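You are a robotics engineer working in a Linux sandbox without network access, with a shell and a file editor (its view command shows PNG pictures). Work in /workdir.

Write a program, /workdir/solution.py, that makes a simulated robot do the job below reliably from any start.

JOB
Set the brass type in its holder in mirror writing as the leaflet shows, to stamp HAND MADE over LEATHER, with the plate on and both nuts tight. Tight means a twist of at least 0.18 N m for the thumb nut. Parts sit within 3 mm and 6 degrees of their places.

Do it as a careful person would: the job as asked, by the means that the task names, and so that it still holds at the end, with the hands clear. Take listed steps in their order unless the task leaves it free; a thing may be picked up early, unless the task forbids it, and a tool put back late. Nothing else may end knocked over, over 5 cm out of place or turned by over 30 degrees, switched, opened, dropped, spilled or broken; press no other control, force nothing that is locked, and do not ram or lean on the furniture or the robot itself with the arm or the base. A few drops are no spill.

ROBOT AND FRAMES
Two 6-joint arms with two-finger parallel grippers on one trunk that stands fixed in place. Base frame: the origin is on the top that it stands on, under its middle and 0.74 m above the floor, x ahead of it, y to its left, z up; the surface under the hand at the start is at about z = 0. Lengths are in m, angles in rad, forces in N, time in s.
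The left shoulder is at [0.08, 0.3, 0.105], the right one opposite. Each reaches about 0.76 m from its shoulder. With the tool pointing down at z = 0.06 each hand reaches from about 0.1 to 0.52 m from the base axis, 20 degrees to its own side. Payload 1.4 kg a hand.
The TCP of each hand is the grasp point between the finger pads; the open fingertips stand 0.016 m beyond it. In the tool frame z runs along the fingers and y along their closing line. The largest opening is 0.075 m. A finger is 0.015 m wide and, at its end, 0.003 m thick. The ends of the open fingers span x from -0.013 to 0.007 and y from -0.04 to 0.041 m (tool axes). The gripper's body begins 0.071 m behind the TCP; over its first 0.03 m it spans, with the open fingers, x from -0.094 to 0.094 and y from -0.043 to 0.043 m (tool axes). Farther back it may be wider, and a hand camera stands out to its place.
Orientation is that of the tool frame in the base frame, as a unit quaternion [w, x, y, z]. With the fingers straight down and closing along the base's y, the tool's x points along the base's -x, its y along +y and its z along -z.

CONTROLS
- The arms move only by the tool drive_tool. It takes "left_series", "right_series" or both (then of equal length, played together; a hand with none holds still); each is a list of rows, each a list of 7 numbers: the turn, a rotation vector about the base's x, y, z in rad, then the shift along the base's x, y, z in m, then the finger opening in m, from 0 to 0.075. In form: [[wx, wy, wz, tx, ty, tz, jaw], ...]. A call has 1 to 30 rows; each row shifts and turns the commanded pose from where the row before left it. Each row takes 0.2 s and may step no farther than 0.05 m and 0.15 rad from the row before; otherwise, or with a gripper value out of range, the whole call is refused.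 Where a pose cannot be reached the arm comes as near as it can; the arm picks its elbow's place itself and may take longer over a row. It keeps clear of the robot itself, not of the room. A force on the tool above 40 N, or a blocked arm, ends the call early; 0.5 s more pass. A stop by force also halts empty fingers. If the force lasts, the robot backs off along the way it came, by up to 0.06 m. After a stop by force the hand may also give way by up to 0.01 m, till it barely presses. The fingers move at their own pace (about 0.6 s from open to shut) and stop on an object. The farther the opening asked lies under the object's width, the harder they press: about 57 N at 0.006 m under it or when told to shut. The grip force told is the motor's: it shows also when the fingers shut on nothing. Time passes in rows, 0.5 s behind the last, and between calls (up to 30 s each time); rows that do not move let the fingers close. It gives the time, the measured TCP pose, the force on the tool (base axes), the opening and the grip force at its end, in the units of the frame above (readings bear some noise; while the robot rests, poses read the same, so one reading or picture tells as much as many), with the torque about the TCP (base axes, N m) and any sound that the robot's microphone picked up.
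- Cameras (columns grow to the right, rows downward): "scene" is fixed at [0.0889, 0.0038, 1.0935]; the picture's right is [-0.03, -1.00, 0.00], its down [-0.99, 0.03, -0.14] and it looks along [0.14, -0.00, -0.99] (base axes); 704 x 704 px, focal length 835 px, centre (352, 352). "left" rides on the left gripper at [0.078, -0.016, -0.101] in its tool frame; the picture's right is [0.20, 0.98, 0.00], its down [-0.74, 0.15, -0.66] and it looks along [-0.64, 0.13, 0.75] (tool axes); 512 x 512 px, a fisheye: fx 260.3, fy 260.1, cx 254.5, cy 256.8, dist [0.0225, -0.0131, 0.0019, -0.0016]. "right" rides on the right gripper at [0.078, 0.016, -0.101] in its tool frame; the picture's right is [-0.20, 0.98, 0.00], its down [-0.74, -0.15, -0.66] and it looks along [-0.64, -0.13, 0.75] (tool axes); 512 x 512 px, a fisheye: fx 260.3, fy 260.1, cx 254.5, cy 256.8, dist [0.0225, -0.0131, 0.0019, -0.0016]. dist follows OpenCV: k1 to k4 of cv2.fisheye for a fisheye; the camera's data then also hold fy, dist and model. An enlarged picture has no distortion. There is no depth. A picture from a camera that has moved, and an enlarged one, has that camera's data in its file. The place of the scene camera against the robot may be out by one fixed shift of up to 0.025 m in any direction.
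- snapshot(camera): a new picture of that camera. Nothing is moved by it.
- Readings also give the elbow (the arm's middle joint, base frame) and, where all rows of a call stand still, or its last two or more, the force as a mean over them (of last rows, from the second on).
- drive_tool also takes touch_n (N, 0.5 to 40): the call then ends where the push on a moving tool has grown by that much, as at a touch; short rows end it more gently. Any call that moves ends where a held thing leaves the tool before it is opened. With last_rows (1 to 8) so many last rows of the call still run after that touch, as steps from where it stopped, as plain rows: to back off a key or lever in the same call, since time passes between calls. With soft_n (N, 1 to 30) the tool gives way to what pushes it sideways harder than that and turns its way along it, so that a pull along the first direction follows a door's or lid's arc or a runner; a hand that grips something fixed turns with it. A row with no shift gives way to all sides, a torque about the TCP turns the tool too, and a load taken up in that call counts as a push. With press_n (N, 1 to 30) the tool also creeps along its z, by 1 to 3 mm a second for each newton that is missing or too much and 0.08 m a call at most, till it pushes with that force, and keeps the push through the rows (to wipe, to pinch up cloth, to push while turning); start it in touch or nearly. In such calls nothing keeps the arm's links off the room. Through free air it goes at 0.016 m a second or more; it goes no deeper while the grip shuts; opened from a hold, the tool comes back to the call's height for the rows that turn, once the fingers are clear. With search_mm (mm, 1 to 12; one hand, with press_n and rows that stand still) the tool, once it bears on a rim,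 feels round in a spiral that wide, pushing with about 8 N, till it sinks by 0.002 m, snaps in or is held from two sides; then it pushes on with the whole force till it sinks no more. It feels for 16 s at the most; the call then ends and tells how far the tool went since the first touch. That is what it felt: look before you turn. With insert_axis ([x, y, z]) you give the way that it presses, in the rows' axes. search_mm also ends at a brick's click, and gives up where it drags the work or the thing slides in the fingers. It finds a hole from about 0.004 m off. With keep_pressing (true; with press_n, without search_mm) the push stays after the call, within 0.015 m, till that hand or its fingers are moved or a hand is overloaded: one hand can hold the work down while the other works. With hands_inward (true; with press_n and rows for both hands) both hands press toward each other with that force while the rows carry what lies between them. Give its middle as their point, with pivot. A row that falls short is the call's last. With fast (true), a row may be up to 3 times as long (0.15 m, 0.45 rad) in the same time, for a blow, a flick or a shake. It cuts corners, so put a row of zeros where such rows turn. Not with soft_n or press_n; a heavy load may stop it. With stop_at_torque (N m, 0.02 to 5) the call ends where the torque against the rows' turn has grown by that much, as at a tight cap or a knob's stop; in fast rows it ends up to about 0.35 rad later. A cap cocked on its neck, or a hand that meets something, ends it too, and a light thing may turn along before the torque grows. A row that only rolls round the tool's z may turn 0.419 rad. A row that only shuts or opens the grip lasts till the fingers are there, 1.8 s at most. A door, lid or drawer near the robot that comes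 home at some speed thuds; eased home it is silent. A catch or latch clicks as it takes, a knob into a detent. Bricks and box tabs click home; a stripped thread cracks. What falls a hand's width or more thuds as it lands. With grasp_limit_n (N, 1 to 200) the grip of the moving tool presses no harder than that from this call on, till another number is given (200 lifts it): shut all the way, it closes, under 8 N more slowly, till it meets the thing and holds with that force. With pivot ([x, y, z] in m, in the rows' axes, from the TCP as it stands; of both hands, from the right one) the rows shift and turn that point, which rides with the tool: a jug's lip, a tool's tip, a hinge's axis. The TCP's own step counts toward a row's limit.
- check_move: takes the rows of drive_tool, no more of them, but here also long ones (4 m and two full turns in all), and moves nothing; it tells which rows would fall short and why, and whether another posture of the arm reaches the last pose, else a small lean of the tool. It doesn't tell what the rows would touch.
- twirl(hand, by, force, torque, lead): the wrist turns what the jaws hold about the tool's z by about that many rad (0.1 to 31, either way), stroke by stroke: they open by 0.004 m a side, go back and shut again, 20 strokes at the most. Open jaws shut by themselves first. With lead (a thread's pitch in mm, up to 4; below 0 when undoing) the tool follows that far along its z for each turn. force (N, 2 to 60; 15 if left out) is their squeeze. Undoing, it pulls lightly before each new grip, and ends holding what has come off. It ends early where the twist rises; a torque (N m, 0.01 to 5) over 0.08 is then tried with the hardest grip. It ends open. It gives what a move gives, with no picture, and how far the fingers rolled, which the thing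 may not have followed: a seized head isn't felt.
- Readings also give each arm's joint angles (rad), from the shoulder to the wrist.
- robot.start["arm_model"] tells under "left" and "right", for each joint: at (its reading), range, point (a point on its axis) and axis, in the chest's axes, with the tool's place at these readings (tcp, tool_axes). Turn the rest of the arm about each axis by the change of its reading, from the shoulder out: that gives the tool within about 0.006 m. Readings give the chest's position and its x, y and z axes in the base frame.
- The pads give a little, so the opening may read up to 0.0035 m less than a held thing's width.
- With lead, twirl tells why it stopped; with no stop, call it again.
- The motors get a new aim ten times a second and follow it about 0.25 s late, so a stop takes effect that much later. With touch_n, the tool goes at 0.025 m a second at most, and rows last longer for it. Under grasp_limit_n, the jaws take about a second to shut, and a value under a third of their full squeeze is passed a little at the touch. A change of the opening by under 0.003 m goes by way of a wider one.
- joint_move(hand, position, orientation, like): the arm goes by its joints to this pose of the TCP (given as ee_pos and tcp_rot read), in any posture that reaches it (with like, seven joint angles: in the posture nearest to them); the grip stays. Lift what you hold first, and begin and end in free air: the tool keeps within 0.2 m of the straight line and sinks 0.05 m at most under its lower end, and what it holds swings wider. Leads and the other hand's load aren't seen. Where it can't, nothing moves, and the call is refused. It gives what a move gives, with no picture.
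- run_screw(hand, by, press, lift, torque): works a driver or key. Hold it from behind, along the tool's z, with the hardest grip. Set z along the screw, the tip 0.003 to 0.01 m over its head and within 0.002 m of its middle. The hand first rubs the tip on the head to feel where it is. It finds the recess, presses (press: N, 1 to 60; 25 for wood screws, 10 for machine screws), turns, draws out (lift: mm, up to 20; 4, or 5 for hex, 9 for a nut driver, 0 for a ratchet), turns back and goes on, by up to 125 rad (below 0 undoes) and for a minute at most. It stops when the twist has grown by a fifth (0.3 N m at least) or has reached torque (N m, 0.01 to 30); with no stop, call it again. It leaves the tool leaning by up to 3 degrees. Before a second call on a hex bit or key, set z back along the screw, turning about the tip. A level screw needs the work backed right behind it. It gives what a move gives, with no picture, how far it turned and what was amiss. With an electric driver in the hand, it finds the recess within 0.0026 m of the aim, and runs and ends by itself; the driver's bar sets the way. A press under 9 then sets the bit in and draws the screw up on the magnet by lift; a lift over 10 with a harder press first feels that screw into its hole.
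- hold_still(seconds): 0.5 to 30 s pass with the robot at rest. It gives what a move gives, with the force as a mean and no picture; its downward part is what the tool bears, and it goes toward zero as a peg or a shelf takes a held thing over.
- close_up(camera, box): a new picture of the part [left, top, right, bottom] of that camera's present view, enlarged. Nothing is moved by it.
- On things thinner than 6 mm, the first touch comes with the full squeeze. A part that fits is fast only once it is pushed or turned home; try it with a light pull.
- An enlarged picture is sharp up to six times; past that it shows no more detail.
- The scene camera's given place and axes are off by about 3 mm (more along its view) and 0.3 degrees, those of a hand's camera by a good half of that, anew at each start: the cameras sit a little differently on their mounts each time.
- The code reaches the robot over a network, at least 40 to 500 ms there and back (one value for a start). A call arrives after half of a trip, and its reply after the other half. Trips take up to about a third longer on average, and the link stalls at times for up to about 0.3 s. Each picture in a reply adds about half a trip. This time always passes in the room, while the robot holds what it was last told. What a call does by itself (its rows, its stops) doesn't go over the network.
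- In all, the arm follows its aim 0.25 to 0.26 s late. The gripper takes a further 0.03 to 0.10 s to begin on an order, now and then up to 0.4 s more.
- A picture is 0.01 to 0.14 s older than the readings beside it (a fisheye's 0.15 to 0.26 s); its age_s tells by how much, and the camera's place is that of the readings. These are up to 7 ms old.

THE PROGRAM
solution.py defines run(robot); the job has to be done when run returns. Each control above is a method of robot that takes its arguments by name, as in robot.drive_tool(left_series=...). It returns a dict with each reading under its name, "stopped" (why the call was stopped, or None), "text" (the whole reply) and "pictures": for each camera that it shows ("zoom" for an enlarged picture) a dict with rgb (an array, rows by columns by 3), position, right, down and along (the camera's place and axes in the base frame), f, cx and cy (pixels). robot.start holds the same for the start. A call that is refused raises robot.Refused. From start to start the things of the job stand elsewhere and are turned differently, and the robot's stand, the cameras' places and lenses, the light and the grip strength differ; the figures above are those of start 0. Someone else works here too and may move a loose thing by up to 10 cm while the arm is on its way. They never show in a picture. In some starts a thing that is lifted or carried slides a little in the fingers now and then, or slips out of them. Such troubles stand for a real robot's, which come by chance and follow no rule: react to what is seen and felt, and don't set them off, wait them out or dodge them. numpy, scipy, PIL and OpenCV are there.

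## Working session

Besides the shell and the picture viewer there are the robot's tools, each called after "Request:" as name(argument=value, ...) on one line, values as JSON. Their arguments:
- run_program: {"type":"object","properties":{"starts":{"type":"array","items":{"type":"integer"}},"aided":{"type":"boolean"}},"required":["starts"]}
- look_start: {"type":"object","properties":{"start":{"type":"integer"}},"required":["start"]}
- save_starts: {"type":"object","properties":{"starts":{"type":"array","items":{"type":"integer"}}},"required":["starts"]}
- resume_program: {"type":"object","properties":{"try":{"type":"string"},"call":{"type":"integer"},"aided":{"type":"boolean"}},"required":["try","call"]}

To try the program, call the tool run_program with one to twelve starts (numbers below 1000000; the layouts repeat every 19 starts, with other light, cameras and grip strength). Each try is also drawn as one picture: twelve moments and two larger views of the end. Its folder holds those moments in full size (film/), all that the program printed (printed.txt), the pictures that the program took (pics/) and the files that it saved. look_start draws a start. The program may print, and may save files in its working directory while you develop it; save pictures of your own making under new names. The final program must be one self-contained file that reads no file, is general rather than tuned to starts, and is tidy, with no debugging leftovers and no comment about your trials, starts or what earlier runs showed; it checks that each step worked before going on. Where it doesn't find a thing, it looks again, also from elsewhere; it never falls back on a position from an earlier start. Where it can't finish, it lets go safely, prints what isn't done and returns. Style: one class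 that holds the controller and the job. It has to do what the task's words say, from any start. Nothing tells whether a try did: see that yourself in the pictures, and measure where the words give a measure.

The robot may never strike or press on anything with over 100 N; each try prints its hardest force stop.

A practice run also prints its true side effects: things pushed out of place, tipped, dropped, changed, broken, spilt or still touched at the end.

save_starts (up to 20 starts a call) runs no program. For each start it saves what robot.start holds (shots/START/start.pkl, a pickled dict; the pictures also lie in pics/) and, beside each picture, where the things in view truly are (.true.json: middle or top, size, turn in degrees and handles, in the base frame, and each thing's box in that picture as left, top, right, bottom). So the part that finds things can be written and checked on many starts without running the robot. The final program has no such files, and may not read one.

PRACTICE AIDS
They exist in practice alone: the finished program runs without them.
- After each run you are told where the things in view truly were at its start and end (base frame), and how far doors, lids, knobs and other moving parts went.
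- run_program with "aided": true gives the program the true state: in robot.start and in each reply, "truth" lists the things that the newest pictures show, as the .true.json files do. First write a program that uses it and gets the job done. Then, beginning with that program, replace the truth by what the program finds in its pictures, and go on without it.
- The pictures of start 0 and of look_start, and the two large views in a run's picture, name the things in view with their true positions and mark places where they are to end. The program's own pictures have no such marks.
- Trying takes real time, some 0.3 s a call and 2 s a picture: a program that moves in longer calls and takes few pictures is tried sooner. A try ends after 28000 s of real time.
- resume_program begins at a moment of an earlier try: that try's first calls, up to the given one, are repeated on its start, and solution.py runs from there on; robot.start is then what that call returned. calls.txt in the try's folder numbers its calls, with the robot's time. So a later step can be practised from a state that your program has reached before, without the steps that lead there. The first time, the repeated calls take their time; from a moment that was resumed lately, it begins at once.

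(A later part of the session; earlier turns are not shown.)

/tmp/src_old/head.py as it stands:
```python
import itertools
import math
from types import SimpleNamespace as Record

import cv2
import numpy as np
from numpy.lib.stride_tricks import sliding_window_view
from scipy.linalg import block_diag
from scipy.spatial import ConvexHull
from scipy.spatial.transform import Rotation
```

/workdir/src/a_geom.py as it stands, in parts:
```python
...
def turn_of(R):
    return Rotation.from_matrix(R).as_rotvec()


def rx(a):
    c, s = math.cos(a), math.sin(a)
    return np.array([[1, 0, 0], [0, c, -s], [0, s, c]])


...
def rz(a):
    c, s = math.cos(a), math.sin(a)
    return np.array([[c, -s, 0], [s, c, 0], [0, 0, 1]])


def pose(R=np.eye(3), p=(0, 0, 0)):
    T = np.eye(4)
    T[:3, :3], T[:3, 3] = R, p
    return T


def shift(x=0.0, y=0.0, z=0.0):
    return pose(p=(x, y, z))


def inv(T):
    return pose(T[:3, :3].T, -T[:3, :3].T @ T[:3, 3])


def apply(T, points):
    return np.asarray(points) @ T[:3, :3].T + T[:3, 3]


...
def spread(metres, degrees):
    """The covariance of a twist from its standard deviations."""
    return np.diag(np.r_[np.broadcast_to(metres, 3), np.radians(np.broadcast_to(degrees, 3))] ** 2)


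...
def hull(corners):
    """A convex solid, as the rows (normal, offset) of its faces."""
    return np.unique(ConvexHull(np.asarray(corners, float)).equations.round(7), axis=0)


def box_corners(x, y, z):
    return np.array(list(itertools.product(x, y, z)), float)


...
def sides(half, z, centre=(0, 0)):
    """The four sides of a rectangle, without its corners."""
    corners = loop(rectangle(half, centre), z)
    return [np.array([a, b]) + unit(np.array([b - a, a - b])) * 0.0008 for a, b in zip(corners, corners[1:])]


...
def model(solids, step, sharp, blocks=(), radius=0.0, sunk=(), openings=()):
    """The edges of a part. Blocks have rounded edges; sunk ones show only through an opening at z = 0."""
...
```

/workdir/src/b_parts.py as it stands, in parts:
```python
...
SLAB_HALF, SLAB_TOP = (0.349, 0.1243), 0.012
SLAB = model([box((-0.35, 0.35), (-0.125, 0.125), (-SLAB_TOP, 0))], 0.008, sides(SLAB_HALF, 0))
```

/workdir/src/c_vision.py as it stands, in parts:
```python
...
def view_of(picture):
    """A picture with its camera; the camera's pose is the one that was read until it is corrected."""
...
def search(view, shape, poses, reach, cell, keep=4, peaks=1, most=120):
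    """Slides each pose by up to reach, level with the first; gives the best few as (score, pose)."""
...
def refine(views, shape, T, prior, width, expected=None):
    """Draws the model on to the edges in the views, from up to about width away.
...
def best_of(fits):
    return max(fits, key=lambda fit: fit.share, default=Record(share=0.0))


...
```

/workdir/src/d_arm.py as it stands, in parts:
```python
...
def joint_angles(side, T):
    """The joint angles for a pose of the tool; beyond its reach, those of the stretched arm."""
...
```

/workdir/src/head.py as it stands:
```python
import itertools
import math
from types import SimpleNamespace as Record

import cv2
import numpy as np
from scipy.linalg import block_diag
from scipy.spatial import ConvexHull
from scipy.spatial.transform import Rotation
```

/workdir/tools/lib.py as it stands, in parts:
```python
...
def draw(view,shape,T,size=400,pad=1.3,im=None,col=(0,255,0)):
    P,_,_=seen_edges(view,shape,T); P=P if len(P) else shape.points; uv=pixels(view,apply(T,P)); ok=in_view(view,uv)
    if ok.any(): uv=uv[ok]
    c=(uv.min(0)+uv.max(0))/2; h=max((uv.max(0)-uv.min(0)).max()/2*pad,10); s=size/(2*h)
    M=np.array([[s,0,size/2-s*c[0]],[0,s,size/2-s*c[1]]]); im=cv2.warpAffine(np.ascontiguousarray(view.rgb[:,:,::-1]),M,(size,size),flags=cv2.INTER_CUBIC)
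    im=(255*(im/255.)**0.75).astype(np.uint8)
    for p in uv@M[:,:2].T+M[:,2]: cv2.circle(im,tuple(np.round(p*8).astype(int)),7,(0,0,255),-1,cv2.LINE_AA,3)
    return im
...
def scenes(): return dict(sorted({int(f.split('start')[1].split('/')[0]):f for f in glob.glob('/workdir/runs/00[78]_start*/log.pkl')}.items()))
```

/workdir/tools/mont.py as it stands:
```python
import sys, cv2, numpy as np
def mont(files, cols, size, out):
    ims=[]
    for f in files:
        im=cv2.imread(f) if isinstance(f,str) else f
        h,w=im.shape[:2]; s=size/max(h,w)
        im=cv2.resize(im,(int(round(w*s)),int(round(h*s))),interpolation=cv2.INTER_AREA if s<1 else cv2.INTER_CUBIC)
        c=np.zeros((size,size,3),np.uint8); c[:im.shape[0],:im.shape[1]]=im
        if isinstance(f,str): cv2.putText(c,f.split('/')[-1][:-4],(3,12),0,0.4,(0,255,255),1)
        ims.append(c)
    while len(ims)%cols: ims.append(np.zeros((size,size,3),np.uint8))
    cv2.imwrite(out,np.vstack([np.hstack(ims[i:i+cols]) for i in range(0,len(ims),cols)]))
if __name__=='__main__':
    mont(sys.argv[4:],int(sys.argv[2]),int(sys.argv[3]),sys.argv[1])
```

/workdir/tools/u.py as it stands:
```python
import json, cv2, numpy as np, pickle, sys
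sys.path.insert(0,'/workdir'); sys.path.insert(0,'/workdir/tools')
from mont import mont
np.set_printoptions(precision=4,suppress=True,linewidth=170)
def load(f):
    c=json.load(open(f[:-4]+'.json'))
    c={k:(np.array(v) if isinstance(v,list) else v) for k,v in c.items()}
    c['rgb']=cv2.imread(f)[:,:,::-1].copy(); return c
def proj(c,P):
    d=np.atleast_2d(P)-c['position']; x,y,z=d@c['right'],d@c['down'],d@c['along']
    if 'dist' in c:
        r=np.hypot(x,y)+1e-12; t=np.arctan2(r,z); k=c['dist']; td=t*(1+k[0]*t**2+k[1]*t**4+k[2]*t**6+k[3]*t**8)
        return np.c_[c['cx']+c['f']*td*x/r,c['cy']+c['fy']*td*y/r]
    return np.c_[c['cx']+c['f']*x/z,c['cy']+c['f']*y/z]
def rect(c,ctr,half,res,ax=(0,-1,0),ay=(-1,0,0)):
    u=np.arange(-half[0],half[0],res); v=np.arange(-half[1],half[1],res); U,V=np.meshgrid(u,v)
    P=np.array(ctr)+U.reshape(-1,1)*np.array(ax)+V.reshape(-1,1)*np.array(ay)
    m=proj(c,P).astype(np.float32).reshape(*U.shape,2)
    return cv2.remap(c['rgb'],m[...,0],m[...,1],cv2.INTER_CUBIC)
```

Request:
run_program(starts=[0,6,9], aided=true)

```text
start 0: the program ran to its end; ended at 126 s after 85 calls; force stops 0; side effects: none; picture: runs/009_start0/film.png
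truly, at the start (base frame, m): type holder middle [0.305, -0.095, 0.027], turned -90.0 degrees; letter h type middle [0.206, -0.302, 0.009], turned -84.0 degrees; letter a type middle [0.423, -0.41, 0.025], turned 125.0 degrees; letter n type middle [0.219, -0.185, 0.013], turned -98.0 degrees; letter d type middle [0.189, 0.197, 0.013], turned 55.0 degrees; letter m type middle [0.208, -0.219, 0.013], turned -113.0 degrees; letter a type middle [0.375, 0.244, 0.025], turned 95.0 degrees; letter d type middle [0.293, 0.236, 0.025], turned 101.0 degrees; letter e type middle [0.372, 0.019, 0.025], turned -70.0 degrees; diamond type middle [0.502, 0.209, 0.013], turned 98.0 degrees; letter l type middle [0.518, -0.022, 0.008], turned -137.0 degrees; letter e type middle [0.2, -0.34, 0.013], turned -3.0 degrees; letter a type middle [0.183, 0.001, 0.013], turned -1.0 degrees; letter t type middle [0.369, -0.03, 0.025], turned -155.0 degrees; letter e type middle [0.373, -0.071, 0.025], turned -125.0 degrees; letter r type middle [0.498, 0.142, 0.013], turned -67.0 degrees
truly, at the end (base frame, m): type holder middle [0.305, -0.095, 0.027], turned -90.0 degrees; letter a type middle [0.423, -0.41, 0.025], turned 125.0 degrees; letter n type middle [0.219, -0.185, 0.013], turned -98.0 degrees; letter d type middle [0.189, 0.197, 0.013], turned 55.0 degrees; letter m type middle [0.208, -0.219, 0.013], turned -113.0 degrees; letter a type middle [0.375, 0.244, 0.025], turned 95.0 degrees; letter d type middle [0.293, 0.236, 0.025], turned 101.0 degrees; letter e type middle [0.372, 0.019, 0.025], turned -70.0 degrees; diamond type middle [0.502, 0.209, 0.013], turned 98.0 degrees; letter l type middle [0.518, -0.022, 0.008], turned -137.0 degrees; letter a type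 middle [0.183, 0.001, 0.013], turned -1.0 degrees; letter t type middle [0.369, -0.03, 0.025], turned -155.0 degrees; letter h type middle [0.513, -0.407, 0.008], turned -61.0 degrees; letter e type middle [0.373, -0.071, 0.025], turned -125.0 degrees; letter r type middle [0.498, 0.142, 0.013], turned -67.0 degrees; diamond type middle [0.498, 0.02, 0.013], turned 162.0 degrees
time_s: 4.0
left_ee_pos: [0.3972, 0.297, 0.1135]
left_tcp_rot: [-0.011, 0.0, 1.0, -0.002]
left_contact_force: [-0.3, 0.7, -0.1]
left_torque: [0.01, 0.0, 0.03]
left_grip_width: 0.0749
left_finger_force: 0.0
left_joint angles: [0.007, 0.449, 0.0, 1.323, 1.391, 1.567, 0.007]
left_elbow: [0.1942, 0.2991, 0.343]
right_ee_pos: [0.3004, -0.1206, 0.1001]
right_tcp_rot: [0.071, -0.702, 0.705, 0.069]
right_contact_force: [3.3, 1.0, 0.6]
right_torque: [0.01, 0.01, -0.02]
right_grip_width: 0.0299
right_finger_force: 0.0
right_joint angles: [0.668, 0.096, 0.0, 1.805, 1.114, 1.415, -0.888]
right_elbow: [0.0959, -0.2721, 0.368]
right joints allow a turn about the tool's z of: [3.142, -1.047]
chest position: [0.0, -0.0001, 0.1049]
chest axes: [[1.0, 0.0, 0.0], [0.0, 1.0, 0.0], [0.0, 0.0, 1.0]] None

start 6: the program ran to its end; ended at 120 s after 85 calls; force stops 0; side effects: none; picture: runs/009_start6/film.png
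truly, at the start (base frame, m): type holder middle [0.255, 0.005, 0.027], turned -90.0 degrees; letter a type middle [0.475, -0.229, 0.008], turned -86.0 degrees; letter n type middle [0.32, 0.02, 0.025], turned 36.0 degrees; letter d type middle [0.324, 0.262, 0.025], turned -48.0 degrees; letter m type middle [0.191, 0.219, 0.025], turned -164.0 degrees; letter a type middle [0.325, 0.338, 0.025], turned 108.0 degrees; letter d type middle [0.135, 0.013, 0.013], turned -173.0 degrees; letter e type middle [0.199, -0.052, 0.025], turned 162.0 degrees; diamond type middle [0.487, 0.244, 0.013], turned 107.0 degrees; letter l type middle [0.318, 0.076, 0.025], turned 37.0 degrees; letter e type middle [0.204, -0.228, 0.025], turned -95.0 degrees; letter a type middle [0.4, -0.289, 0.025], turned 25.0 degrees; letter t type middle [0.201, -0.27, 0.025], turned -50.0 degrees; letter h type middle [0.454, -0.139, 0.013], turned 102.0 degrees; letter e type middle [0.354, -0.227, 0.025], turned 25.0 degrees; letter r type middle [0.134, 0.199, 0.013], turned 116.0 degrees
truly, at the end (base frame, m): type holder middle [0.255, 0.005, 0.027], turned -90.0 degrees; letter a type middle [0.475, -0.229, 0.008], turned -86.0 degrees; letter n type middle [0.32, 0.02, 0.025], turned 36.0 degrees; letter d type middle [0.324, 0.262, 0.025], turned -48.0 degrees; letter m type middle [0.191, 0.219, 0.025], turned -164.0 degrees; letter a type middle [0.325, 0.338, 0.025], turned 108.0 degrees; letter d type middle [0.135, 0.013, 0.013], turned -173.0 degrees; letter e type middle [0.199, -0.052, 0.025], turned 162.0 degrees; diamond type middle [0.487, 0.244, 0.013], turned 107.0 degrees; letter l type middle [0.318, 0.076, 0.025], turned 37.0 degrees; letter e type middle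 [0.204, -0.228, 0.025], turned -95.0 degrees; letter a type middle [0.4, -0.289, 0.025], turned 25.0 degrees; letter t type middle [0.201, -0.27, 0.025], turned -50.0 degrees; letter h type middle [0.454, -0.139, 0.013], turned 102.0 degrees; letter e type middle [0.354, -0.227, 0.025], turned 25.0 degrees; letter r type middle [0.134, 0.199, 0.013], turned 116.0 degrees
time_s: 3.9
left_ee_pos: [0.3959, 0.2965, 0.1121]
left_tcp_rot: [-0.014, 0.001, 1.0, -0.002]
left_contact_force: [-0.7, -0.8, 0.4]
left_torque: [-0.03, -0.01, 0.01]
left_grip_width: 0.075
left_finger_force: 0.0
left_joint angles: [0.007, 0.449, 0.0, 1.328, 1.391, 1.567, 0.005]
left_elbow: [0.194, 0.299, 0.3431]
right_ee_pos: [0.2997, -0.1211, 0.1003]
right_tcp_rot: [0.069, -0.701, 0.706, 0.069]
right_contact_force: [0.9, 0.5, 0.5]
right_torque: [0.03, 0.05, 0.0]
right_grip_width: 0.03
right_finger_force: 0.1
right_joint angles: [0.668, 0.096, 0.0, 1.803, 1.119, 1.419, -0.885]
right_elbow: [0.0961, -0.272, 0.368]
right joints allow a turn about the tool's z of: [3.142, -1.047]
chest position: [0.0, 0.0001, 0.105]
chest axes: [[1.0, 0.0, 0.0], [0.0, 1.0, 0.0], [0.0, 0.0, 1.0]] None

start 9: the program ran to its end; ended at 108 s after 85 calls; force stops 0; side effects: none; picture: runs/009_start9/film.png
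truly, at the start (base frame, m): type holder middle [0.305, -0.045, 0.027], turned -90.0 degrees; letter h type middle [0.214, -0.075, 0.013], turned -149.0 degrees; letter a type middle [0.297, -0.368, 0.025], turned -147.0 degrees; letter n type middle [0.205, 0.027, 0.013], turned 47.0 degrees; letter d type middle [0.377, -0.059, 0.025], turned 56.0 degrees; letter m type middle [0.218, -0.164, 0.013], turned 134.0 degrees; letter a type middle [0.28, 0.143, 0.025], turned 73.0 degrees; letter d type middle [0.404, 0.289, 0.025], turned 158.0 degrees; letter e type middle [0.196, 0.247, 0.009], turned 73.0 degrees; diamond type middle [0.245, 0.093, 0.025], turned 20.0 degrees; letter l type middle [0.372, -0.167, 0.025], turned 102.0 degrees; letter e type middle [0.389, -0.353, 0.025], turned 154.0 degrees; letter a type middle [0.373, -0.125, 0.025], turned 155.0 degrees; letter t type middle [0.294, -0.271, 0.025], turned 144.0 degrees; letter h type middle [0.324, -0.33, 0.025], turned -78.0 degrees; letter e type middle [0.511, -0.084, 0.013], turned 9.0 degrees
truly, at the end (base frame, m): type holder middle [0.305, -0.045, 0.027], turned -90.0 degrees; letter h type middle [0.214, -0.075, 0.013], turned -149.0 degrees; letter n type middle [0.205, 0.027, 0.013], turned 47.0 degrees; letter d type middle [0.377, -0.059, 0.025], turned 56.0 degrees; letter m type middle [0.218, -0.164, 0.013], turned 134.0 degrees; letter a type middle [0.28, 0.143, 0.025], turned 73.0 degrees; letter d type middle [0.404, 0.289, 0.025], turned 158.0 degrees; letter e type middle [0.196, 0.247, 0.009], turned 73.0 degrees; diamond type middle [0.245, 0.093, 0.025], turned 20.0 degrees; letter l type middle [0.372, -0.167, 0.025], turned 102.0 degrees; letter e type middle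 [0.389, -0.353, 0.025], turned 154.0 degrees; letter a type middle [0.373, -0.125, 0.025], turned 155.0 degrees; letter t type middle [0.294, -0.271, 0.025], turned 144.0 degrees; letter e type middle [0.511, -0.084, 0.013], turned 9.0 degrees; letter r type middle [0.516, 0.224, 0.013], turned -85.0 degrees; diamond type middle [0.266, 0.196, 0.025], turned -180.0 degrees
time_s: 3.8
left_ee_pos: [0.3962, 0.2964, 0.1138]
left_tcp_rot: [-0.013, 0.001, 1.0, -0.002]
left_contact_force: [-0.7, -0.3, 0.0]
left_torque: [0.06, 0.01, 0.02]
left_grip_width: 0.075
left_finger_force: 0.1
left_joint angles: [0.007, 0.449, 0.0, 1.323, 1.396, 1.567, 0.005]
left_elbow: [0.1949, 0.299, 0.3431]
right_ee_pos: [0.3004, -0.1211, 0.0998]
right_tcp_rot: [0.067, -0.702, 0.706, 0.068]
right_contact_force: [0.0, -0.4, 0.7]
right_torque: [-0.04, -0.01, -0.01]
right_grip_width: 0.0302
right_finger_force: 0.0
right_joint angles: [0.67, 0.101, 0.0, 1.799, 1.121, 1.419, -0.887]
right_elbow: [0.0971, -0.2711, 0.3681]
right joints allow a turn about the tool's z of: [3.142, -1.047]
chest position: [-0.0001, 0.0001, 0.1051]
chest axes: [[1.0, 0.0, 0.0], [0.0, 1.0, 0.0], [0.0, 0.0, 1.0]] None
```

```bash
cd /workdir && python3 - <<'E'
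import sys; sys.path.insert(0,'tools')
from lib import *
for s in (0,9):
    L=pickle.load(open(f'runs/009_start{s}/log.pkl','rb')); q0=L[0][1]
    print('start',s)
    for i,(tag,qc,T,ja,t,F,M) in enumerate(L):
        if s==9 and not (i<22 or 46<i<66): continue
        q=joint_angles(-1,T)
        print(i,tag[:4],'%.1f'%t,'c %3.0f'%((qc-q0)[0]*1e3),'q',((q-q0)*1e3).round(0).astype(int).tolist(),'e',((q-qc)*1e3).round(0).astype(int).tolist(),'p',((T[:3,3]-L[0][2][:3,3])*1e3).round(1).tolist())
E
```

```text
start 0
0 trav 4.0 c   0 q [-1, -1, 1, -1, -3, -3] e [-1, -1, 1, -1, -3, -3] p [0.0, 0.0, 0.0]
1 hold 5.2 c   0 q [-2, 1, -1, 1, -1, -2] e [-2, 1, -1, 1, -1, -2] p [0.0, -0.1, -0.2]
2 hold 6.5 c   0 q [-2, 1, 0, 1, -1, -2] e [-2, 1, 0, 1, -1, -2] p [-0.1, -0.1, -0.2]
3 hold 8.3 c   0 q [-2, 1, 0, 1, -1, -2] e [-2, 1, 0, 1, -1, -2] p [-0.1, -0.1, -0.2]
4 hold 11.1 c   0 q [-2, 0, 0, 1, -1, -2] e [-2, 0, 0, 1, -1, -2] p [-0.2, -0.1, -0.2]
5 hold 16.9 c   0 q [-2, 0, 1, 0, -1, -3] e [-2, 0, 1, 0, -1, -3] p [-0.3, -0.1, -0.3]
6 smal 17.8 c   2 q [0, 0, 3, 3, 0, -1] e [-2, -2, 1, -1, -4, -5] p [-1.6, -0.2, -0.7]
7 smal 18.8 c   4 q [2, 0, 2, 9, 8, 5] e [-2, -4, -2, 1, 0, -3] p [-3.4, 0.6, -0.6]
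8 smal 19.8 c   6 q [3, 0, 12, 6, 11, 10] e [-3, -6, 6, -6, -1, -2] p [-5.3, 0.1, -3.1]
9 smal 20.8 c   8 q [8, 6, 11, 11, 12, 15] e [0, -2, 3, -5, -4, -1] p [-7.2, 0.5, -4.8]
10 smal 21.8 c  10 q [10, 6, 12, 14, 18, 17] e [0, -4, 2, -6, -2, -3] p [-8.5, 1.2, -4.9]
11 smal 22.9 c  12 q [8, 7, 17, 19, 23, 19] e [-4, -5, 5, -5, -1, -5] p [-10.7, -0.3, -6.4]
12 smal 23.9 c  14 q [11, 12, 15, 22, 26, 25] e [-3, -2, 1, -6, -2, -3] p [-11.6, 0.6, -7.4]
13 smal 24.9 c  16 q [12, 11, 18, 26, 30, 30] e [-4, -5, 2, -6, -2, -2] p [-13.0, 0.3, -7.7]
14 hold 26.7 c  16 q [12, 11, 18, 25, 30, 30] e [-4, -5, 2, -7, -2, -2] p [-13.0, 0.3, -7.8]
15 hold 30.5 c  16 q [12, 11, 18, 25, 30, 30] e [-4, -5, 2, -7, -2, -2] p [-13.1, 0.3, -7.8]
16 smal 31.5 c  14 q [10, 11, 18, 26, 30, 32] e [-4, -3, 4, -2, 2, 4] p [-12.7, -0.1, -7.8]
17 smal 32.5 c  12 q [12, 12, 15, 22, 24, 23] e [0, 0, 3, -2, 0, -1] p [-11.5, 0.5, -7.2]
18 smal 33.5 c  10 q [12, 13, 8, 24, 23, 24] e [2, 3, -2, 4, 3, 4] p [-10.2, 1.2, -5.8]
19 smal 34.4 c   8 q [10, 12, 9, 19, 19, 17] e [2, 4, 1, 3, 3, 1] p [-9.0, 0.9, -5.7]
20 smal 35.4 c   6 q [6, 8, 9, 10, 17, 17] e [0, 2, 3, -2, 5, 5] p [-6.2, 1.2, -4.5]
21 smal 36.4 c   4 q [7, 8, 5, 10, 12, 9] e [3, 4, 1, 2, 4, 1] p [-5.7, 1.6, -3.7]
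22 smal 37.4 c   2 q [5, 5, 5, 7, 7, 5] e [3, 3, 3, 3, 3, 1] p [-4.2, 1.0, -2.6]
23 smal 38.4 c   0 q [6, 2, 2, 5, 1, 0] e [6, 2, 2, 5, 1, 0] p [-3.0, 1.1, -1.2]
24 smal 39.4 c  -2 q [0, -1, 1, -5, -1, -2] e [2, 1, 3, -1, 3, 2] p [0.3, 1.1, 0.1]
25 smal 40.4 c  -4 q [-2, -1, -3, -4, -5, -6] e [2, 3, 1, 4, 3, 2] p [1.5, 0.7, 0.9]
26 smal 41.4 c  -6 q [-4, -8, 0, -16, -7, -6] e [2, -2, 6, -4, 5, 6] p [3.8, 1.2, 2.4]
27 smal 42.5 c  -8 q [-7, -8, -9, -14, -10, -11] e [1, 0, -1, 2, 6, 5] p [5.9, 1.0, 4.6]
28 smal 43.4 c -10 q [-10, -8, -10, -15, -14, -16] e [0, 2, 0, 5, 6, 4] p [7.2, 0.2, 4.9]
29 smal 44.5 c -12 q [-9, -7, -20, -15, -20, -24] e [3, 5, -8, 9, 4, 0] p [9.3, 1.2, 7.4]
30 hold 46.2 c -12 q [-10, -7, -20, -15, -20, -23] e [2, 5, -8, 9, 4, 1] p [9.4, 1.1, 7.3]
31 hold 50.1 c -12 q [-10, -7, -20, -15, -20, -23] e [2, 5, -8, 9, 4, 1] p [9.4, 1.1, 7.3]
32 smal 51.0 c -10 q [-10, -7, -14, -18, -20, -23] e [0, 3, -4, 2, 0, -3] p [8.7, 0.4, 5.7]
33 smal 52.0 c  -8 q [-11, -9, -9, -15, -12, -11] e [-3, -1, -1, 1, 4, 5] p [7.0, 0.2, 4.9]
34 smal 53.0 c  -6 q [-8, -10, -3, -16, -10, -13] e [-2, -4, 3, -4, 2, -1] p [5.2, 0.2, 3.6]
35 smal 54.0 c  -4 q [-4, -9, -1, -13, -9, -13] e [0, -5, 3, -5, -1, -5] p [3.3, 0.5, 2.8]
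36 smal 55.0 c  -2 q [-3, -7, -2, -5, -4, -6] e [-1, -5, 0, -1, 0, -2] p [1.7, 0.4, 2.3]
37 smal 56.0 c   0 q [-1, -6, 0, -3, -2, -3] e [-1, -6, 0, -3, -2, -3] p [0.5, 0.6, 1.6]
38 smal 57.0 c   2 q [4, 1, 0, 8, -1, -2] e [2, -1, -2, 4, -5, -6] p [-2.7, 0.2, -0.3]
39 smal 58.0 c   4 q [3, 2, 2, 10, 3, 5] e [-1, -2, -2, 2, -5, -3] p [-3.3, 0.0, -1.2]
40 smal 59.0 c   6 q [5, 1, 5, 9, 9, 10] e [-1, -5, -1, -3, -3, -2] p [-4.5, 0.9, -1.8]
41 smal 60.0 c   8 q [7, 5, 4, 15, 17, 15] e [-1, -3, -4, -1, 1, -1] p [-6.4, 1.6, -2.7]
42 smal 61.0 c  10 q [10, 7, 6, 19, 18, 15] e [0, -3, -4, -1, -2, -5] p [-8.2, 1.3, -3.6]
43 smal 62.0 c  12 q [11, 10, 10, 22, 21, 19] e [-1, -2, -2, -2, -3, -5] p [-10.3, 0.8, -5.5]
44 hold 63.8 c  12 q [14, 9, 10, 23, 21, 19] e [2, -3, -2, -1, -3, -5] p [-10.8, 1.2, -5.3]
45 hold 67.6 c  12 q [13, 9, 10, 23, 21, 19] e [1, -3, -2, -1, -3, -5] p [-10.7, 1.2, -5.3]
46 big 68.6 c  28 q [30, 26, 24, 56, 52, 49] e [2, -2, -4, 0, -4, -7] p [-25.1, 1.4, -12.8]
47 hold 69.9 c  28 q [29, 25, 25, 54, 52, 50] e [1, -3, -3, -2, -4, -6] p [-24.8, 1.2, -12.8]
48 hold 71.7 c  28 q [29, 25, 25, 54, 52, 50] e [1, -3, -3, -2, -4, -6] p [-24.8, 1.2, -12.8]
49 big 72.6 c  12 q [14, 12, 23, 21, 31, 25] e [2, 0, 11, -3, 7, 1] p [-14.1, 0.8, -9.2]
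50 hold 74.0 c  12 q [13, 12, 23, 21, 31, 26] e [1, 0, 11, -3, 7, 2] p [-13.9, 0.5, -9.3]
51 hold 75.8 c  12 q [13, 10, 25, 19, 32, 26] e [1, -2, 13, -5, 8, 2] p [-13.9, 0.5, -9.2]
52 big 76.9 c  28 q [26, 20, 31, 50, 55, 53] e [-2, -8, 3, -6, -1, -3] p [-24.9, 0.5, -12.8]
53 hold 78.3 c  28 q [25, 18, 34, 48, 55, 52] e [-3, -10, 6, -8, -1, -4] p [-24.8, 0.2, -12.9]
54 hold 80.1 c  28 q [25, 18, 34, 48, 55, 52] e [-3, -10, 6, -8, -1, -4] p [-24.8, 0.2, -13.0]
55 big 81.1 c  16 q [16, 18, 16, 40, 40, 36] e [0, 2, 0, 8, 8, 4] p [-17.0, 0.5, -9.1]
56 hold 82.5 c  16 q [16, 18, 16, 40, 39, 35] e [0, 2, 0, 8, 7, 3] p [-17.1, 0.7, -9.0]
57 hold 84.3 c  16 q [16, 19, 15, 40, 39, 36] e [0, 3, -1, 8, 7, 4] p [-17.0, 0.7, -9.0]
58 big 85.3 c  28 q [27, 23, 26, 55, 54, 50] e [-1, -5, -2, -1, -2, -6] p [-25.1, 0.8, -12.5]
59 hold 86.5 c  28 q [26, 23, 27, 55, 54, 51] e [-2, -5, -1, -1, -2, -5] p [-25.0, 0.6, -12.7]
60 hold 88.3 c  28 q [27, 23, 27, 54, 54, 51] e [-1, -5, -1, -2, -2, -5] p [-25.1, 0.6, -12.8]
61 big 89.3 c  20 q [21, 20, 25, 39, 44, 39] e [1, 0, 5, -1, 4, -1] p [-20.2, 0.9, -11.7]
62 hold 90.6 c  20 q [22, 20, 25, 40, 44, 38] e [2, 0, 5, 0, 4, -2] p [-20.4, 0.9, -11.6]
63 hold 92.3 c  20 q [21, 20, 25, 40, 44, 38] e [1, 0, 5, 0, 4, -2] p [-20.3, 0.9, -11.6]
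64 big 93.4 c  28 q [26, 26, 22, 58, 56, 52] e [-2, -2, -6, 2, 0, -4] p [-24.8, 0.9, -12.4]
65 hold 94.7 c  28 q [27, 27, 22, 58, 56, 52] e [-1, -1, -6, 2, 0, -4] p [-24.9, 1.1, -12.4]
66 hold 96.5 c  28 q [28, 28, 20, 60, 54, 51] e [0, 0, -8, 4, -2, -5] p [-24.9, 1.1, -12.4]
67 big 97.4 c   8 q [4, 12, 7, 21, 24, 28] e [-4, 4, -1, 5, 8, 12] p [-8.0, 0.2, -5.3]
68 hold 98.7 c   8 q [5, 12, 6, 21, 22, 26] e [-3, 4, -2, 5, 6, 10] p [-7.8, 0.3, -5.2]
69 hold 100.5 c   8 q [5, 12, 6, 22, 22, 26] e [-3, 4, -2, 6, 6, 10] p [-7.8, 0.3, -5.1]
70 big 101.5 c  28 q [25, 18, 29, 59, 52, 55] e [-3, -10, 1, 3, -4, -1] p [-25.4, -0.9, -11.6]
71 hold 102.8 c  28 q [24, 19, 28, 58, 52, 55] e [-4, -9, 0, 2, -4, -1] p [-25.1, -0.9, -11.7]
72 hold 104.7 c  28 q [24, 18, 29, 58, 52, 56] e [-4, -10, 1, 2, -4, 0] p [-25.2, -0.9, -11.8]
73 ramp 106.3 c  44 q [40, 39, 40, 89, 85, 86] e [-4, -5, -4, 1, -3, -2] p [-38.8, -0.4, -18.8]
74 hold 107.5 c  44 q [40, 39, 40, 89, 85, 86] e [-4, -5, -4, 1, -3, -2] p [-38.8, -0.4, -18.8]
75 hold 109.3 c  44 q [40, 39, 40, 89, 85, 86] e [-4, -5, -4, 1, -3, -2] p [-38.8, -0.4, -18.8]
76 ramp 110.9 c  28 q [25, 27, 35, 58, 63, 64] e [-3, -1, 7, 2, 7, 8] p [-27.5, -0.6, -15.4]
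77 hold 112.2 c  28 q [25, 26, 35, 58, 63, 64] e [-3, -2, 7, 2, 7, 8] p [-27.6, -0.6, -15.4]
78 hold 114.0 c  28 q [25, 27, 35, 58, 63, 64] e [-3, -1, 7, 2, 7, 8] p [-27.5, -0.6, -15.4]
79 dith 116.8 c  28 q [27, 29, 26, 61, 57, 58] e [-1, 1, -2, 5, 1, 2] p [-26.1, 0.1, -13.8]
80 hold 118.0 c  28 q [28, 28, 27, 59, 57, 56] e [0, 0, -1, 3, 1, 0] p [-26.3, 0.6, -13.9]
81 hold 119.8 c  28 q [28, 28, 27, 59, 57, 56] e [0, 0, -1, 3, 1, 0] p [-26.3, 0.6, -13.9]
82 dith 122.6 c  28 q [29, 27, 28, 58, 57, 52] e [1, -1, 0, 2, 1, -4] p [-26.7, 0.8, -13.8]
83 hold 123.9 c  28 q [30, 25, 30, 56, 55, 50] e [2, -3, 2, 0, -1, -6] p [-26.7, 0.9, -13.8]
84 hold 125.6 c  28 q [30, 25, 30, 56, 55, 50] e [2, -3, 2, 0, -1, -6] p [-26.7, 0.9, -13.8]
start 9
0 trav 3.8 c   0 q [-1, 5, -5, 6, -6, -4] e [-1, 5, -5, 6, -6, -4] p [0.0, 0.0, 0.0]
1 hold 4.9 c   0 q [-1, 5, -5, 6, -6, -4] e [-1, 5, -5, 6, -6, -4] p [0.0, 0.0, 0.0]
2 hold 6.0 c   0 q [0, 5, -4, 6, -6, -4] e [0, 5, -4, 6, -6, -4] p [-0.1, 0.0, 0.0]
3 hold 7.5 c   0 q [0, 5, -4, 6, -6, -4] e [0, 5, -4, 6, -6, -4] p [-0.1, 0.0, 0.0]
4 hold 10.1 c   0 q [0, 5, -4, 6, -6, -4] e [0, 5, -4, 6, -6, -4] p [-0.1, 0.0, -0.1]
5 hold 15.7 c   0 q [0, 5, -4, 5, -6, -5] e [0, 5, -4, 5, -6, -5] p [-0.2, 0.0, -0.1]
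6 smal 16.5 c   2 q [1, 0, 4, 6, 2, 1] e [-1, -2, 2, 2, -2, -3] p [-2.6, 0.0, -0.7]
7 smal 17.3 c   4 q [1, -2, 5, 8, 6, 7] e [-3, -6, 1, 0, -2, -1] p [-3.4, 0.1, -0.5]
8 smal 18.1 c   6 q [5, 2, 7, 12, 9, 9] e [-1, -4, 1, 0, -3, -3] p [-5.5, 0.4, -2.2]
9 smal 18.9 c   8 q [5, 1, 11, 11, 15, 14] e [-3, -7, 3, -5, -1, -2] p [-6.8, 0.7, -3.1]
10 smal 19.7 c  10 q [8, 4, 12, 19, 18, 21] e [-2, -6, 2, -1, -2, 1] p [-9.0, 0.5, -3.9]
11 smal 20.5 c  12 q [11, 8, 15, 21, 19, 22] e [-1, -4, 3, -3, -5, -2] p [-10.6, 0.2, -6.0]
12 smal 21.3 c  14 q [14, 9, 18, 22, 22, 27] e [0, -5, 4, -6, -6, -1] p [-12.2, 0.9, -6.8]
13 smal 22.1 c  16 q [15, 11, 22, 29, 27, 30] e [-1, -5, 6, -3, -5, -2] p [-14.8, -0.1, -8.4]
14 hold 23.6 c  16 q [15, 10, 23, 29, 27, 30] e [-1, -6, 7, -3, -5, -2] p [-15.1, -0.2, -8.4]
15 hold 27.2 c  16 q [15, 10, 23, 29, 27, 30] e [-1, -6, 7, -3, -5, -2] p [-15.0, -0.2, -8.3]
16 smal 28.0 c  14 q [11, 12, 21, 28, 29, 34] e [-3, -2, 7, 0, 1, 6] p [-13.9, -0.3, -8.3]
17 smal 28.8 c  12 q [12, 12, 20, 24, 27, 24] e [0, 0, 8, 0, 3, 0] p [-13.3, 0.4, -8.1]
18 smal 29.6 c  10 q [11, 9, 18, 17, 22, 19] e [1, -1, 8, -3, 2, -1] p [-11.1, 0.9, -7.0]
19 smal 30.5 c   8 q [11, 8, 13, 17, 19, 18] e [3, 0, 5, 1, 3, 2] p [-9.6, 1.4, -5.4]
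20 smal 31.3 c   6 q [7, 10, 10, 14, 18, 14] e [1, 4, 4, 2, 6, 2] p [-7.7, 1.2, -5.1]
21 smal 32.0 c   4 q [4, 5, 11, 1, 13, 10] e [0, 1, 7, -7, 5, 2] p [-4.7, 1.6, -4.0]
47 hold 60.1 c  28 q [26, 28, 26, 57, 51, 56] e [-2, 0, -2, 1, -5, 0] p [-24.8, 0.4, -13.4]
48 hold 61.7 c  28 q [26, 28, 26, 57, 51, 56] e [-2, 0, -2, 1, -5, 0] p [-24.8, 0.5, -13.4]
49 big 62.6 c  12 q [15, 17, 12, 22, 28, 23] e [3, 5, 0, -2, 4, -1] p [-11.9, 2.8, -7.7]
50 hold 63.7 c  12 q [13, 19, 11, 22, 30, 26] e [1, 7, -1, -2, 6, 2] p [-11.5, 2.7, -7.8]
51 hold 65.2 c  12 q [13, 18, 11, 22, 30, 26] e [1, 6, -1, -2, 6, 2] p [-11.5, 2.6, -7.8]
52 big 66.0 c  28 q [24, 26, 26, 52, 56, 56] e [-4, -2, -2, -4, 0, 0] p [-24.0, 1.5, -12.9]
53 hold 67.1 c  28 q [27, 23, 28, 49, 53, 53] e [-1, -5, 0, -7, -3, -3] p [-24.1, 1.7, -12.8]
54 hold 68.7 c  28 q [26, 25, 26, 52, 54, 54] e [-2, -3, -2, -4, -2, -2] p [-24.1, 1.6, -12.9]
55 big 69.5 c  16 q [18, 18, 18, 29, 35, 34] e [2, 2, 2, -3, 3, 2] p [-15.3, 2.3, -9.4]
56 hold 70.6 c  16 q [18, 20, 16, 31, 36, 35] e [2, 4, 0, -1, 4, 3] p [-15.4, 2.4, -9.5]
57 hold 72.2 c  16 q [18, 20, 16, 31, 36, 35] e [2, 4, 0, -1, 4, 3] p [-15.4, 2.4, -9.5]
58 big 72.9 c  28 q [27, 23, 26, 53, 52, 54] e [-1, -5, -2, -3, -4, -2] p [-24.5, 1.4, -12.3]
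59 hold 74.0 c  28 q [28, 24, 27, 52, 50, 53] e [0, -4, -1, -4, -6, -3] p [-24.2, 1.4, -12.6]
60 hold 75.6 c  28 q [27, 24, 27, 52, 52, 54] e [-1, -4, -1, -4, -4, -2] p [-24.3, 1.4, -12.6]
61 big 76.4 c  20 q [19, 24, 18, 45, 46, 46] e [-1, 4, -2, 5, 6, 6] p [-19.4, 1.5, -10.8]
62 hold 77.5 c  20 q [21, 22, 20, 43, 44, 45] e [1, 2, 0, 3, 4, 5] p [-19.5, 1.7, -10.7]
63 hold 79.1 c  20 q [21, 23, 19, 43, 44, 45] e [1, 3, -1, 3, 4, 5] p [-19.4, 1.7, -10.7]
64 big 79.9 c  28 q [28, 25, 26, 53, 50, 54] e [0, -3, -2, -3, -6, -2] p [-24.3, 1.3, -12.7]
65 hold 81.0 c  28 q [27, 26, 26, 53, 50, 54] e [-1, -2, -2, -3, -6, -2] p [-24.1, 1.2, -12.8]
```

```bash
cd /workdir
cat >> src/b_parts.py <<'E'

# The leaflet's board: the origin is in the middle of its foot, x runs along the foot and y points behind it.
LEAFLET_LEAN = pose(rx(np.radians(-28)))
LEAFLET_CORNERS = apply(LEAFLET_LEAN, box_corners((-0.21, 0.21), (0.001,), (0, 0.305)))
LEAFLET = model([hull(np.r_[LEAFLET_CORNERS, box_corners((-0.21, 0.21), (0.29,), (0,))])], 0.008,
                [apply(LEAFLET_LEAN @ pose(rx(np.pi / 2)), side)
                 for half, middle in (((0.21, 0.1525), 0.1525), ((0.19, 0.044), 0.076), ((0.19, 0.045), 0.207))
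                 for side in sides(half, 0, (0, middle))])
E
cat > /tmp/w1.py <<'E'
import sys; sys.path.insert(0,'/workdir/tools')
from lib import *
CAM=pickle.load(open('/tmp/cam.pkl','rb')); ims=[]
SL=model(SLAB.solids,.008,sides(SLAB_HALF,0)+sides((.35,.125),-SLAB_TOP))
for s,fn in scenes().items():
    L=pickle.load(open(fn,'rb')); v=view_of(L['snap']['pictures']['scene']); H=L['start']['truth'][0]; t0=time.time()
    tiles=[view_of(t[2]) for t in L['tiles']]
    r=search(v,SLAB,[pose(R,(.33,0,SLAB_TOP+dz)) for dz in (0,-.015,.015) for R in [rz(a) for a in np.radians(np.arange(-100,-79,1.))]],.25,.004)
    out=[]
    for sh in (SLAB,SL):
        f=best_of([refine([v],sh,T,spread(.015,[.1,.1,2]),.006) for _,T in r])
        Tt=CAM[s]@inv(v.read)@f.pose; out+= [round(f.share,2),round(Tt[2,3]*1e3,1)]
    v.pose=shift(z=SLAB_TOP-f.pose[2,3])@v.read; S=shift(z=SLAB_TOP-f.pose[2,3])@f.pose
    r=search(v,LEAFLET,[S@pose(rz(a),(0,.18,-SLAB_TOP)) for a in np.radians(np.arange(-10,11,1.))],.15,.004)
    g=best_of([refine([v],LEAFLET,T,spread([.02,.02,.002],[1,.2,2]),.005) for _,T in r])
    print(s,out,'leaf',round(g.share,2),(inv(S)@g.pose)[:3,3],np.degrees(turn_of((inv(S)@g.pose)[:3,:3])).round(1),round(time.time()-t0,1))
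    if s in (3,12,0,13): ims.append(draw(v,LEAFLET,g.pose,size=500))
mont(ims,4,400,'/tmp/a.png')
E
python3 /tmp/w1.py
```

```text
0 [0.99, np.float64(10.2), 0.98, np.float64(10.5)] leaf 0.9 [-0.0005  0.1751 -0.0087] [-0.3 -0.1 -0. ] 0.6
1 [1.0, np.float64(10.6), 1.0, np.float64(10.6)] leaf 0.99 [ 0.0314  0.1864 -0.0093] [0.  0.2 1.2] 0.5
2 [1.0, np.float64(10.1), 1.0, np.float64(9.8)] leaf 0.93 [ 0.0004  0.176  -0.0105] [-0.   0.1 -0.1] 0.4
3 [0.96, np.float64(14.7), 0.78, np.float64(14.3)] leaf 0.95 [ 0.04    0.191  -0.0167] [-1.8 -0.2 -1.9] 0.4
4 [0.99, np.float64(11.4), 0.99, np.float64(11.1)] leaf 0.99 [-0.004   0.1879 -0.0101] [-0.4 -0.3  0.7] 0.5
5 [0.99, np.float64(10.3), 1.0, np.float64(10.3)] leaf 1.0 [ 0.0125  0.1891 -0.0076] [-0.5 -0.1 -0.7] 0.4
6 [1.0, np.float64(10.6), 0.99, np.float64(10.2)] leaf 0.99 [ 0.0006  0.1759 -0.0095] [-0.2  0.   0.5] 0.5
7 [0.91, np.float64(10.1), 0.88, np.float64(9.5)] leaf 0.95 [-0.0006  0.1724 -0.0089] [-0.4  0.1  0.7] 0.5
8 [0.99, np.float64(10.6), 0.98, np.float64(10.3)] leaf 0.96 [ 0.0123  0.178  -0.0099] [-0.5  0.   0.7] 0.4
9 [1.0, np.float64(10.9), 1.0, np.float64(10.6)] leaf 0.96 [-0.0004  0.1762 -0.011 ] [0.1 0.1 0. ] 0.4
10 [0.98, np.float64(11.8), 0.86, np.float64(9.0)] leaf 0.87 [ 0.0179  0.1748 -0.0113] [-1.2 -0.2 -1.2] 0.5
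12 [0.99, np.float64(9.9), 0.99, np.float64(8.4)] leaf 0.98 [ 0.0029  0.162  -0.011 ] [-0.9  0.3  1. ] 0.4
13 [0.92, np.float64(13.9), 0.79, np.float64(13.8)] leaf 0.86 [-0.0146  0.1845 -0.0161] [-0.3  0.1  2.5] 0.4
15 [0.99, np.float64(10.3), 0.98, np.float64(10.2)] leaf 1.0 [ 0.0028  0.174  -0.009 ] [-0.6 -0.  -0.9] 0.4
16 [1.0, np.float64(10.2), 1.0, np.float64(10.2)] leaf 0.99 [-0.0158  0.1824 -0.0084] [-0.6  0.   0.9] 0.5
18 [0.99, np.float64(10.7), 0.99, np.float64(9.3)] leaf 0.9 [-0.0414  0.1924 -0.0122] [-0.9 -0.1 -0.4] 0.4
```

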